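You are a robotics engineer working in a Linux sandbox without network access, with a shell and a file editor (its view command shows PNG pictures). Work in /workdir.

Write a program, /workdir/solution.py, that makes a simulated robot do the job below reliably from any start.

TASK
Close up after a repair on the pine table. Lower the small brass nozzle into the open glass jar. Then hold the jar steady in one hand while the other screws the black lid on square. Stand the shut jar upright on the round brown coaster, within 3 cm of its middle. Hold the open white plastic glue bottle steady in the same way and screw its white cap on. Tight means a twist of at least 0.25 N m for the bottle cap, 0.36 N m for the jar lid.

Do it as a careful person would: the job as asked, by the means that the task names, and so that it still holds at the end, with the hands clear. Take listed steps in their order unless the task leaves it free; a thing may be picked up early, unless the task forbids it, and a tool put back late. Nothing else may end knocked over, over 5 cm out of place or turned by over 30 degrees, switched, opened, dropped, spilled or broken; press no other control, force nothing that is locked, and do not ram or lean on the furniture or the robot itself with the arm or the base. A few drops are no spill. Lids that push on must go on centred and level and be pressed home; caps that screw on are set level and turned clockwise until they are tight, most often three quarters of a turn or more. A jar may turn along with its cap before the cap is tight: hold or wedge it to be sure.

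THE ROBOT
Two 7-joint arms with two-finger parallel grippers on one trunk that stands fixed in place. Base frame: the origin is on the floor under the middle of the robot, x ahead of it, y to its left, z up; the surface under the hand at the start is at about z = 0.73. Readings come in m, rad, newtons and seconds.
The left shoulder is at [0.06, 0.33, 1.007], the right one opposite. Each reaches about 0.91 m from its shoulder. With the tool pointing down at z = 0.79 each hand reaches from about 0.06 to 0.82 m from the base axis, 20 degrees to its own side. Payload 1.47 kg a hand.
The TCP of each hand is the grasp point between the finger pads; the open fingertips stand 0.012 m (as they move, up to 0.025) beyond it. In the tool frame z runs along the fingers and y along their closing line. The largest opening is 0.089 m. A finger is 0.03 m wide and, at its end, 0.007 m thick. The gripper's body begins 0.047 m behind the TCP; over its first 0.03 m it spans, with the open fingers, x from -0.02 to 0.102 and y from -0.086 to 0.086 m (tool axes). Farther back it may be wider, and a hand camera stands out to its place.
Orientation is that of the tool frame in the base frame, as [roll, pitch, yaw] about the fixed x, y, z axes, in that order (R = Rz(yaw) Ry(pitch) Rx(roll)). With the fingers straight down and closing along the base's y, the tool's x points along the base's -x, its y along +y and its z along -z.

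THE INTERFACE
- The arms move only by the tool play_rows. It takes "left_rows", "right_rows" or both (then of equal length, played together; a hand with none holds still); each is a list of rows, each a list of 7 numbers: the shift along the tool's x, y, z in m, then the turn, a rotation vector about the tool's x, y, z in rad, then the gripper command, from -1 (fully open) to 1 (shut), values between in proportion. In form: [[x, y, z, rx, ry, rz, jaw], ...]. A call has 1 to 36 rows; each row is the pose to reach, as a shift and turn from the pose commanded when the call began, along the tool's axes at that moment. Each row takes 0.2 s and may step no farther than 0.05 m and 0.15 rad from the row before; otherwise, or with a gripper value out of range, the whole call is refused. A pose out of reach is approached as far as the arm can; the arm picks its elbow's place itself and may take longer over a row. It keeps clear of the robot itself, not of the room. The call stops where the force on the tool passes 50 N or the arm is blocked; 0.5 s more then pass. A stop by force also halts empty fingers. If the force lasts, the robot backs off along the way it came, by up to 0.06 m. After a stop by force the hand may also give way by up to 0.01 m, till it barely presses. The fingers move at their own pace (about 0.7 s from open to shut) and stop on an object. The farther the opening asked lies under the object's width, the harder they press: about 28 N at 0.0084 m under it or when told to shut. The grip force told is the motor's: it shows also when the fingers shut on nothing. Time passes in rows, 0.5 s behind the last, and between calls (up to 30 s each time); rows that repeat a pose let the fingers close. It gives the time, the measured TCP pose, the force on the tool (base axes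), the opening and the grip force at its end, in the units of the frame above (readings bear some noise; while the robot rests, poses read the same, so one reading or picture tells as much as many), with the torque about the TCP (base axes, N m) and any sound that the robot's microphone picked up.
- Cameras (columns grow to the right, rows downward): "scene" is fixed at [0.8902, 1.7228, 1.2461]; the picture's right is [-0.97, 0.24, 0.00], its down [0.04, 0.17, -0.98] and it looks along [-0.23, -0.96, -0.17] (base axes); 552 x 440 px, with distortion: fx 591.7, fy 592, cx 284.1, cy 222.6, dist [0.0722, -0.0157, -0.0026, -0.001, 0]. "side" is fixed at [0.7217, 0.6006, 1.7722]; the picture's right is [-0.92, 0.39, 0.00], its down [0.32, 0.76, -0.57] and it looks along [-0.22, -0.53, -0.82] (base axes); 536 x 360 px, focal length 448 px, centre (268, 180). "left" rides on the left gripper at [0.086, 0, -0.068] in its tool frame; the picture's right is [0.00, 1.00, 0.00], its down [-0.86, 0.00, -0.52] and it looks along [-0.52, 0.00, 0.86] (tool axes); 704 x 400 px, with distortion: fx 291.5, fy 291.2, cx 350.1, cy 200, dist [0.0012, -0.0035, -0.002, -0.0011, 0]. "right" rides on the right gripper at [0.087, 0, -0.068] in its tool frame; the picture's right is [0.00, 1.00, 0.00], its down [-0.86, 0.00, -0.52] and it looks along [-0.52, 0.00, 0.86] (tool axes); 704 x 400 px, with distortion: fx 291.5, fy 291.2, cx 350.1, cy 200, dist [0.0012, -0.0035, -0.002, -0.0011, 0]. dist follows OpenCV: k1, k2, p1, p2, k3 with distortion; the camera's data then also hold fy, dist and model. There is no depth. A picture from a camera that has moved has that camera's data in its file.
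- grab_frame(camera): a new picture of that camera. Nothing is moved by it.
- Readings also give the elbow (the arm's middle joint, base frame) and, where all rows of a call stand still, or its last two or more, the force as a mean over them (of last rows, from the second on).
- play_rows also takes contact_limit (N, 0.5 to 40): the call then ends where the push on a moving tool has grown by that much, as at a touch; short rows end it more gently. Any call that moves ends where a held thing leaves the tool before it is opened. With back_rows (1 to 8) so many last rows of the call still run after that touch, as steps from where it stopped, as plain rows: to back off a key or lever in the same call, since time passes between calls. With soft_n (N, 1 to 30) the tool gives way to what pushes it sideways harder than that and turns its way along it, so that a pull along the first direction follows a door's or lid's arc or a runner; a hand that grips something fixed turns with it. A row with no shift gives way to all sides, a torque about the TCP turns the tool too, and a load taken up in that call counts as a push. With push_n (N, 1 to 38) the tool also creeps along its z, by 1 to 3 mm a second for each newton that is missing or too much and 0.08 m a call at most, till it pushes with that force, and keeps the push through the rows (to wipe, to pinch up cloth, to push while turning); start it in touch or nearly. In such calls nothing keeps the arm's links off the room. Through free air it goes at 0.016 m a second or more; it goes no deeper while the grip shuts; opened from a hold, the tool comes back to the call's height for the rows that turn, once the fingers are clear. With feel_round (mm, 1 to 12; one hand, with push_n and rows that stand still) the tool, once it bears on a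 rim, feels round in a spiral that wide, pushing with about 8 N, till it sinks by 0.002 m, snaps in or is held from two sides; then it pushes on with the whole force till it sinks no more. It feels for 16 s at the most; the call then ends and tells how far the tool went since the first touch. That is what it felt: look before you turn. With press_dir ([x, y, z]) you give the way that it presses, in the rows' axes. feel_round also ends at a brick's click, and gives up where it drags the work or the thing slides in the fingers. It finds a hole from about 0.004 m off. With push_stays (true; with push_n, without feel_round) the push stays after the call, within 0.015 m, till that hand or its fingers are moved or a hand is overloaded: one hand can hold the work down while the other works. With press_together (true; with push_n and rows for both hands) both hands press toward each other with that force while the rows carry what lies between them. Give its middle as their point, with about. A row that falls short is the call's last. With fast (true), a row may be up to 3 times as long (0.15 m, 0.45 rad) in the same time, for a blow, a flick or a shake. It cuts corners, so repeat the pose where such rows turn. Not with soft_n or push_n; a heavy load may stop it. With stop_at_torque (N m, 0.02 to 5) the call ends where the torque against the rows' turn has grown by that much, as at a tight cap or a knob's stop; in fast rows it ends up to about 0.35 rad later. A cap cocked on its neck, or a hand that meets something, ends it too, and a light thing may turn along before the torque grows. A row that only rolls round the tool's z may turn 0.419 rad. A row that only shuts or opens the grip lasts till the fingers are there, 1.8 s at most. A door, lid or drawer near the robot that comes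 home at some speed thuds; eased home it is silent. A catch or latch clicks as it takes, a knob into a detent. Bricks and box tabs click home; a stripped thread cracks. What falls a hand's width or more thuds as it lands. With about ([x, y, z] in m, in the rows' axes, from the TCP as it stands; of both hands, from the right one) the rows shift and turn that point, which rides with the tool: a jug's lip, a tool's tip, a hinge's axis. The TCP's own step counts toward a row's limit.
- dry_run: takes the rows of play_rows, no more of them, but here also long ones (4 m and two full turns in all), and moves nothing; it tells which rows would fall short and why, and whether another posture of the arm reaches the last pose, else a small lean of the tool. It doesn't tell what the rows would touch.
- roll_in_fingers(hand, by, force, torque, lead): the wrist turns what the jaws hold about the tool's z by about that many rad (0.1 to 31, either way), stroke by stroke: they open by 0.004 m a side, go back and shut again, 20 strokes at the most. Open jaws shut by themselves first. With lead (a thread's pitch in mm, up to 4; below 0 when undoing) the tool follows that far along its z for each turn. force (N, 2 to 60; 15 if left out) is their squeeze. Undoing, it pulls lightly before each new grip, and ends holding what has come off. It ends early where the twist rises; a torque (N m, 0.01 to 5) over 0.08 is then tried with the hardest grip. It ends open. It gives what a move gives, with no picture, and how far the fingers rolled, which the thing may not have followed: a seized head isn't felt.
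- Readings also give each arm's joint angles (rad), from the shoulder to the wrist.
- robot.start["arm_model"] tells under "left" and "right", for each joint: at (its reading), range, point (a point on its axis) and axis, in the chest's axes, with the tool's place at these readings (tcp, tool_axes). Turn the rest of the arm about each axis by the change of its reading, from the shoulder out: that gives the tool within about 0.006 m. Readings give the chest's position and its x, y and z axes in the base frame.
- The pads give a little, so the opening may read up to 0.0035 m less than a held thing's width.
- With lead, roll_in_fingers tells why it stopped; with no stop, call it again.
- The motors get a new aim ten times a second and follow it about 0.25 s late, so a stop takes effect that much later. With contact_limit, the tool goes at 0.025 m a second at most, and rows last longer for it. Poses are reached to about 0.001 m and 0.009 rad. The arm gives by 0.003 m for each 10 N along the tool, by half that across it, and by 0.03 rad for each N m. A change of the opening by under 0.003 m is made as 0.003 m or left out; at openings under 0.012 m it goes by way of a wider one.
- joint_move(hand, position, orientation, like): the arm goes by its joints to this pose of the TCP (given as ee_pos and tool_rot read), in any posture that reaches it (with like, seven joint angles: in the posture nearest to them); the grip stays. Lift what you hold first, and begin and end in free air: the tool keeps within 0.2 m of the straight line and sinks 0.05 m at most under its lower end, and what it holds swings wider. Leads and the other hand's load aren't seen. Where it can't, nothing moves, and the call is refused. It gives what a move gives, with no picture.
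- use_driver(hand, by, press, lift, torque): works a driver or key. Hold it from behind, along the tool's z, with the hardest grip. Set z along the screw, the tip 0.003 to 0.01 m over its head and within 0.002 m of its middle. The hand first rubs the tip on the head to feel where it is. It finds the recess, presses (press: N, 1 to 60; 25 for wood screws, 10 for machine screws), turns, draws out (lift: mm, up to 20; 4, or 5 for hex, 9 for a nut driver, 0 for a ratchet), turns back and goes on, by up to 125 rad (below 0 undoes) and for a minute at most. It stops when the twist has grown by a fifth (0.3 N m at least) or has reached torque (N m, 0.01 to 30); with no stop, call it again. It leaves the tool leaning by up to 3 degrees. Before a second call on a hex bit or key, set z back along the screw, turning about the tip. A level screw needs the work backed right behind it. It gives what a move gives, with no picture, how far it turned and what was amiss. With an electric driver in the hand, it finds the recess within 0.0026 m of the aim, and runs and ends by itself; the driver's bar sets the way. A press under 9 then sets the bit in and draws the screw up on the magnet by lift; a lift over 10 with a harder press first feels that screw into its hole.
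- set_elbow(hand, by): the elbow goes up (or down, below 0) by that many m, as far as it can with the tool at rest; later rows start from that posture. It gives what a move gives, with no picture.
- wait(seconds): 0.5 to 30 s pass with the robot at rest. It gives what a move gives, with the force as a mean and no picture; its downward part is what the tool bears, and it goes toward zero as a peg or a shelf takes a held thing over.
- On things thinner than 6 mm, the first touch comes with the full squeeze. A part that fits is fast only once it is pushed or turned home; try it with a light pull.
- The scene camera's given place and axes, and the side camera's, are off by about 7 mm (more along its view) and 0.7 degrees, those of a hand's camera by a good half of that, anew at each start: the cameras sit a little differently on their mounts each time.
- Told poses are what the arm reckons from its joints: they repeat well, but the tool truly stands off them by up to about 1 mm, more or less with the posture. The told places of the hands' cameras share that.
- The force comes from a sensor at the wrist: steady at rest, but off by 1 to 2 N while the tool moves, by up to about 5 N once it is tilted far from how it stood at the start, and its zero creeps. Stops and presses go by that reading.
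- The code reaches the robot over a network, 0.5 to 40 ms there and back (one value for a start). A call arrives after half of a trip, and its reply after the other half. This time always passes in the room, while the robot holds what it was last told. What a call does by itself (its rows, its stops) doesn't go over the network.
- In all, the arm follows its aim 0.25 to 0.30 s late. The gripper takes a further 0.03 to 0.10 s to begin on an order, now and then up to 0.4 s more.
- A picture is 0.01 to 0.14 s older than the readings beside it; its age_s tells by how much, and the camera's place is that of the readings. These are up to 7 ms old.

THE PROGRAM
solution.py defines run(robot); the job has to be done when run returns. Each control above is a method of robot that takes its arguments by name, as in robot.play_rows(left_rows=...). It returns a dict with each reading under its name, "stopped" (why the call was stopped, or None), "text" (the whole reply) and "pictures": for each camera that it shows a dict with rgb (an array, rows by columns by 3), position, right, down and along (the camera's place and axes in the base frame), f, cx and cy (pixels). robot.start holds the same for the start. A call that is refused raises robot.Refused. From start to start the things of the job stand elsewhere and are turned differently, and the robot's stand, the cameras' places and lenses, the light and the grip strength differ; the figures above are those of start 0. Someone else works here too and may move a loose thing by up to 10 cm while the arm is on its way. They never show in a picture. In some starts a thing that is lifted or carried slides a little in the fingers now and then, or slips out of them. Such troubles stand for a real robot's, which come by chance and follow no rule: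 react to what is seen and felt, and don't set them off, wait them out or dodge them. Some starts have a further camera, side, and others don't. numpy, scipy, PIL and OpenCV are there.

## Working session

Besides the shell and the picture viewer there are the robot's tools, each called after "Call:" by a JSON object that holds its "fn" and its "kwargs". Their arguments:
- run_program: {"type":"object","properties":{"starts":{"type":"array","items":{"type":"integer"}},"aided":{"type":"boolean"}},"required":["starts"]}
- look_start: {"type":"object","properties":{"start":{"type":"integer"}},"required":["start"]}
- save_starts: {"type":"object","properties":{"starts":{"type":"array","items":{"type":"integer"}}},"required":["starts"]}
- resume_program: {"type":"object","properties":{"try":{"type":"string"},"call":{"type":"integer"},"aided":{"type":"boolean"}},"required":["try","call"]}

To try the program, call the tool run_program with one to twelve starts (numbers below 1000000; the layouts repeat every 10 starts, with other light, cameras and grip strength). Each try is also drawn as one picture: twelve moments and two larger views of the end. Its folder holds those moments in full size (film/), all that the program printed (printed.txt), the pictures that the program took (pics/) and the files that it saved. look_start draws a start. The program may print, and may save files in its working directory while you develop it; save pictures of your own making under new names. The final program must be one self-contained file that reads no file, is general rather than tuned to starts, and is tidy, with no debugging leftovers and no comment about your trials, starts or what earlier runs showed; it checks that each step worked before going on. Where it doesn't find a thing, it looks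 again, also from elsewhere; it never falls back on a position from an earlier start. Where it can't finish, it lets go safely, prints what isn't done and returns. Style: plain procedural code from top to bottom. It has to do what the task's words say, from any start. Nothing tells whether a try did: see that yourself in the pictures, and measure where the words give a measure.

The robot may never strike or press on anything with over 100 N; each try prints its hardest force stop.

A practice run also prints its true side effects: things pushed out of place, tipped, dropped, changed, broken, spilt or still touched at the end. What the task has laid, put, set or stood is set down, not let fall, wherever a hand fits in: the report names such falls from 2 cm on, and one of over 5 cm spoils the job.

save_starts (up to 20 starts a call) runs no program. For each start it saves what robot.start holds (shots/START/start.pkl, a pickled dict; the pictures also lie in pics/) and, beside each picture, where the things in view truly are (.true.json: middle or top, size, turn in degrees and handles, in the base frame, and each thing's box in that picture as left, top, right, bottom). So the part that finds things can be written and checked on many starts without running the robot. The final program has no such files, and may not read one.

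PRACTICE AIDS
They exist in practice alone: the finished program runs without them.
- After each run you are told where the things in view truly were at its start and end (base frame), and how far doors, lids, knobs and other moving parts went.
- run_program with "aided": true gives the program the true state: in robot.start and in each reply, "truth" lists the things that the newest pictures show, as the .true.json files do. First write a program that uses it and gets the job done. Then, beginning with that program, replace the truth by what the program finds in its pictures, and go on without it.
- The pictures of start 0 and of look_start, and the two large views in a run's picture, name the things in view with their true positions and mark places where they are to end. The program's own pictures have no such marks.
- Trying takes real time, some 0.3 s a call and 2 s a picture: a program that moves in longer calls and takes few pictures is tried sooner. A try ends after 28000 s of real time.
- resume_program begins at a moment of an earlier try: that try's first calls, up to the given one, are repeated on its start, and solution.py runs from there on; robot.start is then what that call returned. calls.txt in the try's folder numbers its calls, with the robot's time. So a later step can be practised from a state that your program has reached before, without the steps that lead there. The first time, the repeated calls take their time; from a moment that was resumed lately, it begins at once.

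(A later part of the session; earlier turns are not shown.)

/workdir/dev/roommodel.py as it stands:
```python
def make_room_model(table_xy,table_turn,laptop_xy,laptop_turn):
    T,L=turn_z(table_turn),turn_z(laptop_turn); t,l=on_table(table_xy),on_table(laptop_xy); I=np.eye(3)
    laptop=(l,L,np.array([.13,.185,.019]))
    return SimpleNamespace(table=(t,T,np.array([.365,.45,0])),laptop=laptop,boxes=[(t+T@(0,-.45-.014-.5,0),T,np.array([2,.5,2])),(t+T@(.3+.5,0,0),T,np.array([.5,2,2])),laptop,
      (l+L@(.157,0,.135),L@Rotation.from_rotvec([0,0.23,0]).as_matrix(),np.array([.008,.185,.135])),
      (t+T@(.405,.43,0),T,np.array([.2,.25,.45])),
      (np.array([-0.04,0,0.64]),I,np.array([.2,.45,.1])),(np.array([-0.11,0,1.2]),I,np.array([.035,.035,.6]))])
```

Call:
{"fn": "run_program", "kwargs": {"starts": [1], "aided": true}}

```text
start 1: the program ran to its end; ended at 255 s after 155 calls; force stops 0; side effects: none; picture: runs/011_start1/film.png
truly, at the start (base frame, m): spray nozzle middle [0.336, -0.254, 0.751], turned 76.0 degrees; jar of fittings middle [0.402, -0.032, 0.779], turned -110.0 degrees; coaster middle [0.684, -0.351, 0.734], turned -49.0 degrees; wood glue bottle middle [0.592, 0.23, 0.799], turned 42.0 degrees; laptop slash key middle [0.648, -0.083, 0.747], slid to -0.0 (shut 0.0, open 0.002); jar lid middle [0.34, 0.109, 0.737], turned -90.0 degrees; laptop stop key middle [0.647, -0.064, 0.747], slid to -0.0 (shut 0.0, open 0.002); laptop enter key middle [0.667, -0.109, 0.747], slid to -0.0 (shut 0.0, open 0.002); laptop comma key middle [0.647, -0.045, 0.747], slid to -0.0 (shut 0.0, open 0.002); laptop semicolon key middle [0.667, -0.078, 0.747], slid to -0.0 (shut 0.0, open 0.002); laptop m key middle [0.647, -0.026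, 0.747], slid to -0.0 (shut 0.0, open 0.002); laptop l key middle [0.666, -0.059, 0.747], slid to -0.0 (shut 0.0, open 0.002); laptop space bar middle [0.627, 0.002, 0.747], slid to -0.0 (shut 0.0, open 0.002); laptop k key middle [0.666, -0.04, 0.747], slid to -0.0 (shut 0.0, open 0.002); laptop middle [0.655, -0.037, 0.738], turned -89.0 degrees; laptop n key middle [0.646, -0.007, 0.747], slid to -0.0 (shut 0.0, open 0.002)
truly, at the end (base frame, m): spray nozzle middle [0.356, -0.263, 0.739], turned -143.0 degrees; jar of fittings middle [0.402, -0.032, 0.779], turned -110.0 degrees; coaster middle [0.684, -0.351, 0.734], turned -49.0 degrees; wood glue bottle middle [0.592, 0.23, 0.799], turned 42.0 degrees; bottle cap middle [0.34, 0.309, 0.738], turned -90.0 degrees
truly, parts that move: laptop slash key slides from 0 (shut) to 2 (open) mm: -0 at the start, -0 to -0 on the way, -0 at the end; laptop stop key slides from 0 (shut) to 2 (open) mm: -0 at the start, -0 to -0 on the way, -0 at the end; laptop enter key slides from 0 (shut) to 2 (open) mm: -0 at the start, -0 to -0 on the way, -0 at the end; laptop comma key slides from 0 (shut) to 2 (open) mm: -0 at the start, -0 to -0 on the way, -0 at the end; laptop semicolon key slides from 0 (shut) to 2 (open) mm: -0 at the start, -0 to -0 on the way, -0 at the end; laptop m key slides from 0 (shut) to 2 (open) mm: -0 at the start, -0 to -0 on the way, -0 at the end; laptop l key slides from 0 (shut) to 2 (open) mm: -0 at the start, -0 to -0 on the way, -0 at the end; laptop space bar slides from 0 (shut) to 2 (open) mm: -0 at the start, -0 to -0 on the way, -0 at the end
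0.67, 2.055, 1.827] got [-1.147, -0.833, 0.897, 1.756, 0.209, 1.766, 2.339] other [0.274, -0.836, 0.246, 2.66, -0.08, 0.82, 0.529] gap 0.035 ngles: [-1.147, -0.833, 0.897, 1.756, 0.209, 1.766, 2.339]
right_elbow: [0.0171, -0.136, 1.2279]
chest position: [-0.0001, -0.0, 1.0071]
chest axes: [[1.0, 0.0, 0.0], [0.0, 1.0, 0.0], [0.0, 0.0, 1.0]]
[230] survey  -> !! cpu 0.5
Setback: the right arm came into another posture than planned.
[231]        jm left move 0.00 off 0.00 dt 1.0 p=[0.3816, 0.182, 1.0475]
[234]        jm right move 2.30 off 0.06 dt 3.5 p=[0.7187, -0.2677, 1.047]
[237]        jm right move 1.39 off 0.08 dt 2.6 p=[0.4385, -0.1847, 1.0471]
lying nozzle {'name': 'spray nozzle', 'centre': [0.356, -0.263, 0.739], 'size': [0.021, 0.024, 0.042], 'yaw': -143.0, 'tilt': 101, 'foot_top_z': [0.724, 0.753]}
[237] survey  ->  cpu 0.6
[239]        jm left move 0.63 off 0.02 dt 1.8 p=[0.2992, 0.4504, 1.0401]
[241]        jm right move 1.00 off 0.05 dt 2.6 p=[0.2995, -0.3801, 1.0401]
[241]  righting_options nozzle -> 0 cpu 1.2
[241] reach nozzle righting_options ->  cpu 1.2
Setback: no way was found to stand the nozzle up.
[243]        jm left move 0.63 off 0.01 dt 2.0 p=[0.3808, 0.182, 1.047]
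[245]        jm right move 0.80 off 0.05 dt 1.9 p=[0.3838, -0.3491, 1.0307]
[248]        jm right move 1.72 off 0.06 dt 2.7 p=[0.718, -0.2676, 1.0475]
[251]        jm right move 1.38 off 0.24 dt 2.7 p=[0.4388, -0.1851, 1.0479] from [-2.086, -1.449, 1.129, 1.484, 1.45, 1.478, 0.042] to [-1.802, -1.581, 0.881, 1.549, 0.884, 2.31, 1.417] got [-1.639, -1.346, 1.107, 1.588, 0.709, 2.117, 1.6]
lying nozzle {'name': 'spray nozzle', 'centre': [0.356, -0.263, 0.739], 'size': [0.021, 0.024, 0.042], 'yaw': -143.0, 'tilt': 101, 'foot_top_z': [0.724, 0.753]}
[251] survey  ->  cpu 0.7
[253]        jm left move 0.62 off 0.01 dt 1.9 p=[0.3002, 0.4504, 1.0403]
[255]        jm right move 0.93 off 0.04 dt 2.4 p=[0.2997, -0.3797, 1.0397]
[255]  righting_options nozzle -> 0 cpu 1.1
[255] reach nozzle righting_options ->  cpu 1.1
Setback: no way was found to stand the nozzle up.
Not done: lower the nozzle into the jar.
Not done: screw the lid on the jar.
Not done: stand the jar on the coaster.
Not done: screw the cap on the bottle.
{'nozzle': ([0.356, -0.263, 0.739], -143.0, 101), 'jar': ([0.402, -0.032, 0.779], -110.0, 0), 'coaster': ([0.684, -0.351, 0.734], -49.0, 0), 'bottle': ([0.592, 0.23, 0.799], 42.0, 0), 'lid': ([0.34, 0.109, 0.737], -90.0, 0), 'cap': ([0.34, 0.309, 0.738], -90.0, 0)}
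```

```bash
cd /workdir; ls; wc -l src/* dev/*.py; cat build.sh; cat src/1_head.py src/2_kin.py
```

```text
build.sh
dev
pics
runs
shots
solution.py
src
start0
   83 src/1_head.py
  172 src/2_kin.py
  159 src/3_plan.py
  139 src/4_move.py
   15 src/5_see.py
  202 src/6_handle.py
  223 src/7_task.py
   47 src/8_run.py
   43 dev/aid.py
   44 dev/common.py
   22 dev/e1.py
   28 dev/e2.py
   86 dev/k.py
   48 dev/kin0.py
   38 dev/lib0.py
   47 dev/log.py
   89 dev/mock.py
   14 dev/mockeyes.py
   35 dev/overlay.py
    7 dev/roommodel.py
   10 dev/sheet.py
   33 dev/study.py
   49 dev/t1.py
   24 dev/t2.py
   50 dev/t3.py
   18 dev/t4.py
   33 dev/tools.py
 1758 total
#!/bin/bash
cd /workdir
case $1 in
aid) cat src/[1-8]*.py dev/roommodel.py dev/aid.py dev/log.py > solution.py;;
esac
python -c "import ast;ast.parse(open('solution.py').read())"
"""Close up after a repair: nozzle into the jar, lid on, jar onto the coaster, cap on the glue bottle.

The right hand holds a vessel from the side while the left hand screws from above.
Things are found with the hand cameras, and every arm movement is first checked against a model of
the robot, the room and the things. Lengths are in m, angles in rad, places in the base frame.
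"""
import math
from types import SimpleNamespace

import cv2
import numpy as np
from scipy.optimize import least_squares
from scipy.spatial.transform import Rotation

TABLE = 0.73
UP = np.array([0.0, 0.0, 1.0])
HANDS = ("left", "right")
OTHER = {"left": "right", "right": "left"}
FULL_OPENING = 0.089
HEADINGS = np.radians(np.arange(0, 360, 15))

# The outline of each thing as upright cylinders: (radius, top above its foot).
SHAPES = {
    "nozzle": [(0.012, 0.013), (0.007, 0.042)],
    "lying nozzle": [(0.022, 0.022)],
    "jar": [(0.033, 0.080), (0.028, 0.101)],
    "shut jar": [(0.033, 0.080), (0.029, 0.104)],
    "lid": [(0.028, 0.015)],
    "bottle": [(0.026, 0.118), (0.019, 0.141)],
    "shut bottle": [(0.026, 0.118), (0.019, 0.145)],
    "cap": [(0.0185, 0.016)],
    "coaster": [(0.065, 0.008)],
}

# How wide each thing is where it is gripped, and how high the fingertips stay when it is taken from above.
WIDTHS = {"nozzle": 0.014, "jar": 0.066, "lid": 0.056, "bottle": 0.052, "cap": 0.037}
PINCH_HEIGHTS = {"nozzle": 0.022, "lid": 0.002, "cap": 0.002}
# For each vessel: its closure, the heights of its rim, of its thread's start and of the hands that may hold it,
# the twist that is asked for and the twist that is aimed at (N m).
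VESSELS = {
    "jar": SimpleNamespace(closure="lid", rim=0.098, seat=0.089, holds=(0.059,), asked=0.36, twist=0.48),
    "bottle": SimpleNamespace(closure="cap", rim=0.138, seat=0.129, holds=(0.062, 0.080), asked=0.25, twist=0.35),
}

# The right arm at zero joint angles as capsules, from its shoulder: (link, one end, other end, radius).
LINK_CAPSULES = [
    (0, (0, 0, -0.25), (0, 0, -0.10), 0.052),
    (1, (0, 0, -0.10), (0, 0, 0), 0.050),
    (1, (0, -0.015, 0), (0, 0.03, 0), 0.052),
    (2, (0, 0.03, 0), (0, 0.082, 0), 0.050),
    (2, (0, 0.082, 0), (0, 0.072, 0.09), 0.046),
    (2, (0, 0.072, 0.09), (0, 0, 0.15), 0.046),
    (2, (0, 0, 0.13), (0, 0, 0.19), 0.048),
    (3, (0, 0, 0.19), (0, 0, 0.25), 0.048),
    (3, (0, 0.01, 0.25), (0.0525, 0.025, 0.293), 0.049),
    (3, (0.0525, 0.025, 0.293), (0.0525, -0.02, 0.293), 0.049),
    (4, (0.0525, -0.02, 0.293), (0.0525, -0.08, 0.293), 0.047),
    (4, (0.0525, -0.08, 0.293), (-0.02, -0.06, 0.36), 0.044),
    (4, (-0.02, -0.06, 0.36), (-0.025, 0, 0.38), 0.044),
    (4, (-0.025, 0, 0.38), (-0.025, 0, 0.46), 0.043),
    (5, (-0.025, 0, 0.46), (-0.025, 0, 0.49), 0.042),
    (5, (-0.025, 0, 0.49), (-0.025, -0.07, 0.56), 0.030),
    (5, (-0.025, -0.072, 0.56), (-0.025, -0.068, 0.6355), 0.034),
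    (6, (-0.025, -0.04, 0.6355), (-0.025, 0.022, 0.6355), 0.042),
    (6, (-0.025, 0, 0.6355), (-0.101, 0, 0.6355), 0.041),
    (6, (-0.101, 0, 0.6355), (-0.101, 0, 0.73), 0.040),
]
LINK_MARGIN = 0.008

# One half of the gripper's body, its camera and its side box as balls in the tool frame: (x, y, z, radius).
HAND_BALLS = [
    (-0.008, 0.014, -0.062, 0.016), (-0.008, 0.039, -0.062, 0.016),
    (0.017, 0.014, -0.062, 0.016), (0.017, 0.039, -0.062, 0.016),
    (0.004, 0.010, -0.088, 0.031), (0.004, 0.026, -0.088, 0.030),
    (0.001, 0.019, -0.115, 0.035), (0.0, 0.012, -0.142, 0.039),
    (-0.049, 0.009, -0.090, 0.010), (-0.049, 0.009, -0.114, 0.010), (-0.038, 0.008, -0.093, 0.012),
    (0.094, 0.005, -0.083, 0.018), (0.070, 0.0, -0.103, 0.009), (0.052, 0.0, -0.115, 0.009),
]
GRIPPER, FINGER, LOAD = 7, 8, 9


class Setback(Exception):
    """A step did not work, and may be tried again."""


# ---------------------------------------------------------------- kinematics

def turn_z(angle):
    c, s = math.cos(angle), math.sin(angle)
    return np.array([[c, -s, 0], [s, c, 0], [0, 0, 1]])


def tool_frame(heading, lean=0.0):
    """Fingers down, with the camera on the side away from the heading, then leant toward the heading."""
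    return turn_z(heading) @ Rotation.from_rotvec([0, -lean, 0]).as_matrix() @ np.diag([-1.0, 1.0, -1.0])


def side_frame(heading, dip):
    """Fingers along the heading and a little downward, with the camera on top."""
    return tool_frame(heading + math.pi, dip - math.pi / 2)


def on_table(xy, height=0.0):
    return np.array([xy[0], xy[1], TABLE + height])


def fingertip(opening):
    """How far the fingertips stand beyond the TCP; they swing forward as they close."""
    return math.sqrt(0.055 ** 2 - (opening / 2 - 0.009) ** 2) - 0.030


def link_frames(arm, joints):
    """For each set of joint angles, how each link is turned and shifted from where it is at zero angles."""
    joints = np.atleast_2d(joints)
    turns, shifts = [np.tile(np.eye(3), (len(joints), 1, 1))], [np.zeros((len(joints), 3))]
    for axis, point, angle in zip(arm.axes, arm.points, joints.T):
        step = Rotation.from_rotvec(angle[:, None] * axis).as_matrix()
        shifts.append(shifts[-1] + (turns[-1] @ (point - step @ point)[..., None])[..., 0])
        turns.append(turns[-1] @ step)
    return np.stack(turns, 1), np.stack(shifts, 1)


def carried(turns, shifts, points):
    return (turns @ points[..., None])[..., 0] + shifts


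def make_arm(start, hand):
    model, chest = start["arm_model"][hand], np.array(start["chest position"])
    axes = np.array(model["axis"]) / np.linalg.norm(model["axis"], axis=1, keepdims=True)
    told = SimpleNamespace(axes=axes, points=model["point"] + chest)
    (turns,), (shifts,) = link_frames(told, -np.array(model["at"]))
    arm = SimpleNamespace(axes=carried(turns[:7], 0, axes), points=carried(turns[:7], shifts[:7], told.points),
                          tcp=turns[7] @ (model["tcp"] + chest) + shifts[7], limits=np.array(model["range"]).T,
                          tool=Rotation.from_matrix(turns[7] @ np.array(model["tool_axes"]).T).as_matrix())
    mirror = np.array([1, 1 if hand == "right" else -1, 1])
    balls = np.array([[*(centre * mirror + arm.points[0]), radius + LINK_MARGIN, link]
                      for link, a, b, radius in LINK_CAPSULES
                      for centre in np.linspace(a, b, int(math.dist(a, b) / 0.04) + 2)])
    arm.centres, arm.radii, arm.links = balls[:, :3], balls[:, 3], balls[:, 4].astype(int)
    return arm


def forward(arm, joints):
    """The TCP's places, the tool's frames and the Jacobians."""
    turns, shifts = link_frames(arm, joints)
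    tcp = turns[:, 7] @ arm.tcp + shifts[:, 7]
    axes = carried(turns[:, :7], 0, arm.axes)
    levers = tcp[:, None] - carried(turns[:, :7], shifts[:, :7], arm.points)
    return tcp, turns[:, 7] @ arm.tool, np.concatenate([np.cross(axes, levers), axes], 2).transpose(0, 2, 1)


def inverse(arm, places, frames, seeds, steps=30):
    """Joint angles for each pose, reached from its seed by least joint motion, and which of them are good."""
    joints = np.atleast_2d(seeds).astype(float)
    for _ in range(steps):
        tcp, tool, jacobian = forward(arm, joints)
        twist = Rotation.from_matrix(frames @ tool.transpose(0, 2, 1)).as_rotvec()
        error = np.concatenate([places - tcp, twist], 1)
        if np.abs(error).max() < 2e-5:
            break
        across = jacobian.transpose(0, 2, 1)
        change = (across @ np.linalg.solve(jacobian @ across + 1e-4 * np.eye(6), error[..., None]))[..., 0]
        change *= 0.4 / np.maximum(0.4, np.abs(change).max(1, keepdims=True))
        joints = np.clip(joints + change, *arm.limits)
    return joints, np.abs(error).max(1) < 5e-4


def follow(arm, joints, places, frames):
    """The joint angles along straight moves to the given poses, as play_rows would make them, and how far each goes well."""
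    tcp, tool, _ = forward(arm, joints)
    twist = Rotation.from_matrix(frames @ tool.transpose(0, 2, 1)).as_rotvec()
    count = math.ceil(max(np.linalg.norm(places - tcp, axis=1).max() / 0.03, np.linalg.norm(twist, axis=1).max() / 0.2, 1))
    track, good = [np.atleast_2d(joints)], [np.ones(len(tcp), bool)]
    for part in np.arange(1, count + 1) / count:
        frame = Rotation.from_rotvec(part * twist).as_matrix() @ tool
        step, reached = inverse(arm, tcp + part * (places - tcp), frame, track[-1], 6)
        good.append(good[-1] & reached & (np.abs(step - track[-1]).max(1) < 0.4))
        track.append(step)
    return np.stack(track[1:], 1), np.stack(good[1:], 1)


def strain(arm, joints):
    """A cost that grows near joint limits and near singular postures."""
    spare = np.minimum(joints - arm.limits[0], arm.limits[1] - joints).min(1)
    weakest = np.linalg.svd(forward(arm, joints)[2], compute_uv=False)[:, -1]
    return 6 * np.maximum(0, 0.4 - spare) + 30 * np.maximum(0, 0.09 - weakest) + 100 * (spare < 0.08)


# ---------------------------------------------------------------- clearance

def hand_balls(opening, load):
    """The gripper at this opening, and what it carries, in the tool frame: (x, y, z, radius, part)."""
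    pad, tip = opening / 2, fingertip(opening)
    joint = np.array([0, pad + 0.012, tip - 0.044, 0.008])
    knuckle = np.array([0, 0.049 + 0.37 * opening, -0.041 - 0.27 * opening, 0.008])
    finger = [(x, pad + 0.004, tip - 0.004, 0.004) for x in (-0.012, 0, 0.012)]
    finger += [(x, pad + 0.006, tip - back, 0.007) for x in (-0.009, 0.009) for back in (0.016, 0.030)]
    finger += [joint + (x, 0, 0, 0) for x in (-0.007, 0.007)]
    finger += [joint + part * (knuckle - joint) for part in (0.35, 0.7, 1)] + [(knuckle + (0, 0.05, -0.08, 0.008)) / 2]
    half = np.array([[*ball, GRIPPER] for ball in HAND_BALLS] + [[*ball, FINGER] for ball in finger])
    return np.concatenate([half, half * (1, -1, 1, 1, 1), load])


def robot_balls(cell, hand, joints, opening=None, load=None):
    """Centres, radii and part numbers of the balls that stand for one arm."""
    arm = cell.arms[hand]
    tool = hand_balls(cell.now[hand + "_opening"] if opening is None else opening,
                      cell.loads[hand] if load is None else load)
    turns, shifts = link_frames(arm, joints)
    links = np.concatenate([arm.links, np.full(len(tool), 7)])
    rest = np.concatenate([arm.centres, tool[:, :3] @ arm.tool.T + arm.tcp])
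    return (carried(turns[:, links], shifts[:, links], rest), np.concatenate([arm.radii, tool[:, 3]]),
            np.concatenate([arm.links, tool[:, 4].astype(int)]))


def outside(offsets):
    """The signed distance to a box, from the distances beyond each of its pairs of faces."""
    return np.linalg.norm(np.maximum(offsets, 0), axis=-1) + np.minimum(offsets.max(-1), 0)


def ball_gaps(centres, radii, others, other_radii):
    squares = ((centres ** 2).sum(-1)[..., None] + (others ** 2).sum(-1)[..., None, :]
               - 2 * centres @ np.swapaxes(others, -1, -2))
    return (np.sqrt(np.maximum(squares, 0)) - other_radii).min(-1) - radii


def clearance(cell, hand, joints, opening=None, load=None, target=None, partner=None):
    """The smallest gap between the arm and anything else, for each posture.

    With a target, that thing is left out, and the fingers and the load may come down to the table.
    The partner is the other arm's balls; where it is left out, that arm is taken as it stands.
    """
    centres, radii, parts = robot_balls(cell, hand, joints, opening, load)
    if partner is None:
        partner = robot_balls(cell, OTHER[hand], joints_of(cell, OTHER[hand]))
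    gaps = np.where(parts > 1, centres[..., 2] - TABLE, 1.0)
    if target:
        gaps = gaps + 0.05 * (parts >= FINGER)
    for middle, axes, half in cell.room.boxes:
        gaps = np.minimum(gaps, np.where(parts > 1, outside(np.abs((centres - middle) @ axes) - half), 1.0))
    for name, thing in cell.things.items():
        if name != target:
            across = np.linalg.norm(centres[..., :2] - thing.foot[:2], axis=-1)
            for radius, top in thing.shape:
                gaps = np.minimum(gaps, outside(np.stack([across - radius, centres[..., 2] - thing.foot[2] - top], -1)))
    gaps = (gaps - radii).min(1)
    for outer, inner in ((parts >= GRIPPER, parts <= 4), ((parts == 5) | (parts == 6), parts <= 2)):
        own = ball_gaps(centres[:, outer], radii[outer], centres[:, inner], radii[inner])
        gaps = np.minimum(gaps, own.min(1) + LINK_MARGIN)
    mine, theirs = (parts < LOAD if target else parts >= 0), (partner[2] < LOAD if target else partner[2] >= 0)
    return np.minimum(gaps, ball_gaps(centres[:, mine], radii[mine], partner[0][0, theirs], partner[1][theirs]).min(1))


def joints_of(cell, hand):
    return np.array(cell.now[hand + "_joint angles"])
```

```bash
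cd /workdir; cat src/3_plan.py src/4_move.py src/5_see.py
```

```text
# ---------------------------------------------------------------- planning

LEVERS = np.array([0.7, 0.7, 0.5, 0.55, 0.27, 0.27, 0.11])
WORK_GAP = 0.003
TRAVEL_GAP = 0.02
TRAVEL_HEIGHT = 0.15
NO_LOAD = np.zeros((0, 5))
NO_PARTNER = (np.array([[[0.0, 0.0, -5.0]]]), np.zeros(1), np.zeros(1, int))


def postures(cell, hand, poses, approach=(), like=None, tries=600, **scene):
    """Clear postures for the given poses (place, frame, cost), the best first; those like the given one are favoured.

    The approach lists straight steps back from the pose, each as (against the fingers' direction, upward).
    Each option holds the places and the joint angles at the pose and after each of these steps.
    """
    arm, like = cell.arms[hand], joints_of(cell, hand) if like is None else like
    places, frames, costs = (np.array(column) for column in zip(*poses))
    index = np.arange(max(tries, 5 * len(poses))) % len(poses)
    seeds = np.where(cell.random.random((len(index), 1)) < 0.3, like + cell.random.normal(0, 0.6, (len(index), 7)),
                     0.8 * cell.random.uniform(*arm.limits, (len(index), 7)))
    seeds[:len(poses)] = like
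    joints, good = inverse(arm, places[index], frames[index], np.clip(seeds, *arm.limits))
    good &= strain(arm, joints) < 50
    if not good.any():
        return []
    joints, index = joints[good, None], index[good]
    stops, gaps = places[index, None], clearance(cell, hand, joints[:, 0], **scene)
    for back, rise in approach:
        if gaps.max() <= WORK_GAP:
            return []
        joints, index, stops, gaps = (column[gaps > WORK_GAP] for column in (joints, index, stops, gaps))
        goal = stops[:, -1] - back * frames[index, :, 2] * (1, 1, 0) + rise * UP
        track, good = follow(arm, joints[:, -1], goal, frames[index])
        gaps = np.minimum(gaps, clearance(cell, hand, track.reshape(-1, 7), **scene).reshape(len(track), -1).min(1))
        gaps[~good[:, -1] | (strain(arm, track[:, -1]) > 50)] = 0
        joints, stops = np.concatenate([joints, track[:, -1:]], 1), np.concatenate([stops, goal[:, None]], 1)
    total = (costs[index] + (strain(arm, joints[:, 0]) + strain(arm, joints[:, -1])) / 2
             + 150 * np.maximum(0, 0.018 - gaps) + swing(joints[:, -1], like) / 2)
    options = []
    for k in np.argsort(total):
        if gaps[k] > WORK_GAP and all(o.index != index[k] or swing(o.joints[0], joints[k, 0]) > 0.3 for o in options):
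            options.append(SimpleNamespace(hand=hand, index=index[k], frame=frames[index[k]], stops=stops[k],
                                           joints=joints[k], cost=total[k]))
    return options


def swing(a, b):
    """How far two postures lie apart."""
    return np.linalg.norm((a - b) * LEVERS ** 0.5, axis=-1)


def without(cell, name):
    """The cell as it would be with a thing taken off the table."""
    return SimpleNamespace(**{**vars(cell), "things": {key: thing for key, thing in cell.things.items() if key != name}})


def footing(cell, places):
    """How far inside the table's edges, and away from the laptop, these places lie."""
    inside, beside = (outside(np.abs((places - middle) @ axes)[..., :2] - half[:2])
                      for middle, axes, half in (cell.room.table, cell.room.laptop))
    return np.minimum(-inside, beside)


def between(a, b, step=0.02):
    """Postures from a to b, so close that no part of the arm moves farther than the step between two."""
    return np.linspace(a, b, math.ceil(np.abs(b - a) @ LEVERS / step) + 2)


def free_route(cell, hand, goal, rounds):
    """Postures to pass on a way through free air, well above the things; None where none is found."""
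    arm, start = cell.arms[hand], joints_of(cell, hand)
    partner = robot_balls(cell, OTHER[hand], joints_of(cell, OTHER[hand]))

    def measure(joints):
        centres, radii, parts = robot_balls(cell, hand, joints)
        height = (centres[..., 2] - radii)[:, parts > 2].min(1) - TABLE
        return np.stack([clearance(cell, hand, joints, partner=partner) - TRAVEL_GAP, (height - TRAVEL_HEIGHT) / 4], 1)

    ends = np.array([start, goal])
    slack = np.minimum(measure(ends), 0) - 0.002

    def clear(a, b):
        path = between(a, b)
        away = np.abs(path[:, None] - ends) @ LEVERS
        needed = np.minimum((slack + 0.01 * np.maximum(0, away - 0.3)[..., None]).min(1), 0)
        return all((measure(path[part]) >= needed[part]).all() for part in (slice(None, None, 6), slice(None)))

    def branch(tree, k):
        return [tree[k][0]] + (branch(tree, tree[k][1]) if k else [])

    route, trees = [start, goal] if clear(start, goal) else None, ([(start, 0)], [(goal, 0)])
    for count in range(0 if route else rounds):
        mine, theirs = trees[count % 2], trees[1 - count % 2]
        aim = np.clip(start + cell.random.random() * (goal - start) + cell.random.normal(0, 0.3 + count / rounds, 7),
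                      arm.limits[0] + 0.1, arm.limits[1] - 0.1)
        near = int(np.argmin([np.abs(node - aim) @ LEVERS for node, _ in mine]))
        aim = mine[near][0] + (aim - mine[near][0]) * min(1, 0.7 / (np.abs(aim - mine[near][0]) @ LEVERS))
        if clear(mine[near][0], aim):
            mine.append((aim, near))
            far = int(np.argmin([np.abs(node - aim) @ LEVERS for node, _ in theirs]))
            if clear(aim, theirs[far][0]):
                route = branch(mine, len(mine) - 1)[::-1] + branch(theirs, far)
                route = route[::-1] if count % 2 else route
                break
    if route is None:
        return None
    short = [0]
    while short[-1] < len(route) - 1:
        short.append(next((k for k in range(len(route) - 1, short[-1] + 1, -1) if clear(route[short[-1]], route[k])),
                          short[-1] + 1))
    return [stop for a, b in zip(short, short[1:]) for stop in split_swing(arm, route[a], route[b])]


def split_swing(arm, a, b):
    """Cuts a joint move into pieces whose tool paths joint_move accepts."""
    tcp = forward(arm, np.linspace(a, b, 15))[0]
    swing = np.linalg.norm(tcp - np.linspace(tcp[0], tcp[-1], 15), axis=1).max()
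    if swing < 0.12 and tcp[:, 2].min() > min(tcp[0, 2], tcp[-1, 2]) - 0.03:
        return [b]
    return split_swing(arm, a, (a + b) / 2) + split_swing(arm, (a + b) / 2, b)


def carry_route(cell, hand, start, goal, load, opening, rounds):
    """Postures that carry a load over the bare table without tipping it more than need be; None where none is found."""
    arm, middle = cell.arms[hand], load[:, :3].mean(0)
    tcp, tool, _ = forward(arm, np.array([start, goal]))
    first, last = tcp + tool @ middle
    upward = tool.transpose(0, 2, 1) @ UP
    corners = (first + last) / 2 + np.linspace(0, 0.2, 400)[:, None] * cell.random.normal(0, 1, (400, 3))
    corners[:, 2] = max(first[2], last[2])
    ways = np.concatenate([np.linspace(first, corners, 15, axis=1), np.linspace(corners, last, 15, axis=1)], 1)
    lengths = np.linalg.norm(np.diff(ways, axis=1), axis=2).sum(1)
    ranked = corners[np.argsort(lengths + 30 * np.maximum(0, 0.06 - footing(cell, ways)).mean(1))]
    for count in range(rounds):
        corner = ranked[cell.random.integers(1 + 3 * count)]
        legs = np.array([math.dist(first, corner), math.dist(corner, last)]) + 1e-6
        pieces = math.ceil(max(legs.sum() / 0.1, np.abs(goal - start).max() / 0.4, 1))
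        part = np.linspace(0, 1, pieces + 1)[:, None]
        places = np.hstack([np.interp(part, [0, legs[0] / legs.sum(), 1], axis) for axis in zip(first, corner, last)])
        seeds = start + part * (goal - start) + np.sin(math.pi * part) * cell.random.normal(0, 0.06 * min(count, 6), 7)
        frames = forward(arm, seeds)[1]
        tipped = carried(frames, 0, upward[0] + part * (upward[1] - upward[0]))
        axes = np.cross(tipped, UP)
        sines = np.linalg.norm(axes, axis=1, keepdims=True) + 1e-9
        frames = Rotation.from_rotvec(axes / sines * np.arctan2(sines, tipped[:, 2:])).as_matrix() @ frames
        stops, good = inverse(arm, places - frames @ middle, frames, np.clip(seeds, *arm.limits), 12)
        if not good.all() or np.abs(np.diff(stops, axis=0)).max() > 0.7 or strain(arm, stops[1:]).max() > 50:
            continue
        path = np.concatenate([between(a, b) for a, b in zip(stops, stops[1:])])
        tcp, tool, _ = forward(arm, path)
        gaps = clearance(cell, hand, path, load=load, opening=opening)
        tilts = np.arccos(np.clip(tool @ upward[0] @ UP, -1, 1))
        sag = min(first[2], last[2]) - (tcp + tool @ middle)[:, 2].min()
        if tilts.max() < tilts[-1] + 0.1 and sag < 0.01 and gaps.min() > min(0.012, gaps[0], gaps[-1]) - 0.002:
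            return list(stops[1:])
    return None


# ---------------------------------------------------------------- moving

def note(cell, reply):
    cell.now.update(reply)
    return reply


def pose_of(cell, hand):
    return np.array(cell.now[hand + "_ee_pos"]), Rotation.from_euler("xyz", cell.now[hand + "_tool_rot"]).as_matrix()


def check_load(cell, hand):
    name = cell.held[hand]
    if name and (cell.now[hand + "_opening"] < WIDTHS[name] / 2 or "left the tool" in (cell.now["stopped"] or "")):
        cell.held[hand], cell.loads[hand] = None, NO_LOAD
        raise Setback(f"the {name} slipped out of the {hand} hand")


def play(cell, hand, steps, **options):
    """Plays rows (shift and turn in the tool's axes) with the grip as it is."""
    jaw = float(np.clip(1 - 2 * cell.grips[hand] / FULL_OPENING, -1, 1))
    rows = [[*map(float, step), jaw] for step in steps]
    reply = note(cell, cell.robot.play_rows(**{hand + "_rows": rows}, **options))
    check_load(cell, hand)
    return reply


def set_grip(cell, hand, opening):
    """Asks for an opening, waits for the fingers and returns the opening that they have."""
    cell.grips[hand] = opening
    for _ in range(3):
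        reply = play(cell, hand, np.zeros((3, 6)))
        over = reply[hand + "_opening"] - opening
        if not reply["stopped"] and (abs(over) < 0.002 or (over > 0 and reply[hand + "_gripper_force"] > 15)):
            break
    return reply[hand + "_opening"]


def slide(cell, hand, place, frame=None, step=0.025, **options):
    """Moves the tool straight to a pose; returns why it was stopped, or None."""
    here, tool = pose_of(cell, hand)
    twist = np.zeros(3) if frame is None else Rotation.from_matrix(tool.T @ frame).as_rotvec()
    change = np.concatenate([tool.T @ (place - here), twist])
    count = min(36, math.ceil(max(np.linalg.norm(change[:3]) / step, np.linalg.norm(twist) / 0.12, 1)))
    return play(cell, hand, np.arange(1, count + 1)[:, None] / count * change, **options)["stopped"]


def slide_to(cell, hand, place, frame=None, **options):
    """A straight move that has to arrive."""
    stopped = slide(cell, hand, place, frame, **options)
    short = math.dist(pose_of(cell, hand)[0], place)
    if stopped or short > 0.004:
        raise Setback(f"the {hand} hand stayed {short:.3f} m short of its aim ({stopped or 'no stop was told'})")


def settle(cell, hand, place, frame):
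    """Takes out what is left of the pose's error."""
    for _ in range(3):
        here, tool = pose_of(cell, hand)
        if math.dist(here, place) < 0.0004 and Rotation.from_matrix(tool.T @ frame).magnitude() < 0.005:
            return
        slide_to(cell, hand, place, frame)


def touch_down(cell, hand, place, frame, beyond=0.0):
    """Goes down to a place, or so far beyond, unless the tool touches first; returns how far above the place it ends."""
    above = pose_of(cell, hand)[0][2] - place[2]
    for _ in range(4):
        before = above
        stopped = above > 0.015 and slide(cell, hand, place + 0.01 * UP, frame, step=0.005, contact_limit=5)
        stopped = stopped or slide(cell, hand, place - beyond * UP, frame, step=0.002, contact_limit=4)
        above = pose_of(cell, hand)[0][2] - place[2]
        if not stopped or above < 0.002 or before - above < 0.0015:
            break
    return above


def lift_clear(cell, hand):
    """Takes a low hand straight up, or up and toward its shoulder where that leaves more room."""
    arm, (here, tool) = cell.arms[hand], pose_of(cell, hand)
    if here[2] < TABLE + 0.135 or clearance(cell, hand, joints_of(cell, hand))[0] < 0:
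        inward = (arm.points[0] - here) * (1, 1, 0) / np.linalg.norm((arm.points[0] - here)[:2])
        goals = on_table(here, max(0.19, here[2] - TABLE + 0.03)) + np.array([0, 0.02, -0.02, 0.05])[:, None] * inward
        track, good = follow(arm, np.tile(joints_of(cell, hand), (4, 1)), goals, np.tile(tool, (4, 1, 1)))
        gaps = clearance(cell, hand, track.reshape(-1, 7)).reshape(4, -1)
        slide(cell, hand, goals[np.argmax(np.minimum(gaps, 0.003).mean(1) + good[:, -1] - 1e-4 * np.arange(4))],
              contact_limit=15)


def pass_through(cell, hand, route):
    for joints in route:
        (tcp,), (tool,), _ = forward(cell.arms[hand], joints)
        try:
            reply = note(cell, cell.robot.joint_move(hand=hand, position=tcp.tolist(), like=joints.tolist(),
                                                     orientation=Rotation.from_matrix(tool).as_euler("xyz").tolist()))
        except cell.robot.Refused as refusal:
            raise Setback(f"a move of the {hand} arm was refused ({refusal})")
        check_load(cell, hand)
        if reply["stopped"]:
            raise Setback(f"the {hand} arm was stopped on its way ({reply['stopped']})")
        if np.abs(joints_of(cell, hand) - joints).max() > 0.25:
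            raise Setback(f"the {hand} arm came into another posture than planned")


def travel(cell, options, detour=True):
    """Goes to the outer end of the best option that has a route, if need be by way of parking; returns that option."""
    if not options:
        raise Setback("no clear posture was found")
    hand = options[0].hand
    for option in options[:3] if cell.held[hand] else []:
        route = carry_route(cell, hand, joints_of(cell, hand), option.joints[-1], cell.loads[hand],
                            cell.now[hand + "_opening"], 12)
        if route:
            pass_through(cell, hand, route)
            return option
    lift_clear(cell, hand)
    for rounds, count in ((0, 1), (40, 4), (250, 3)):
        for option in options[:count]:
            route = free_route(cell, hand, option.joints[-1], rounds)
            if route:
                pass_through(cell, hand, route)
                return option
    if not detour:
        raise Setback(f"no clear way was found for the {hand} arm")
    park(cell, hand)
    return travel(cell, options, detour=False)


def park(cell, hand):
    """Takes the hand out of the other's way, up on its own side."""
    side = 1 if hand == "left" else -1
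    if cell.parked[hand] is not None and np.abs(cell.parked[hand] - joints_of(cell, hand)).max() < 0.02:
        return
    poses = [(on_table((x, side * y), 0.31), tool_frame(heading), 8 * (0.45 - y) + 5 * (x - 0.3))
             for x in (0.3, 0.38) for y in (0.45, 0.38, 0.31, 0.24) for heading in HEADINGS[::3]]
    travel(cell, postures(cell, hand, poses, tries=300), detour=False)
    cell.parked[hand] = joints_of(cell, hand)


# ---------------------------------------------------------------- seeing

def view_options(cell, hand, spot, distance, leans=(-0.54, -0.27, 0.0), headings=HEADINGS[::2]):
    """Postures from which the hand's camera looks at a spot from this far."""
    eye = cell.eyes[hand]
    frames = [(tool_frame(heading, lean), abs(lean - leans[0])) for lean in leans for heading in headings]
    return postures(cell, hand, [(spot - frame @ (eye.place + distance * eye.view), frame, cost) for frame, cost in frames],
                    tries=300)


def make_eye(cell, hand):
    picture, (here, tool) = cell.now["pictures"][hand], pose_of(cell, hand)
    return SimpleNamespace(place=(picture["position"] - here) @ tool, view=picture["along"] @ tool, error=None)
```

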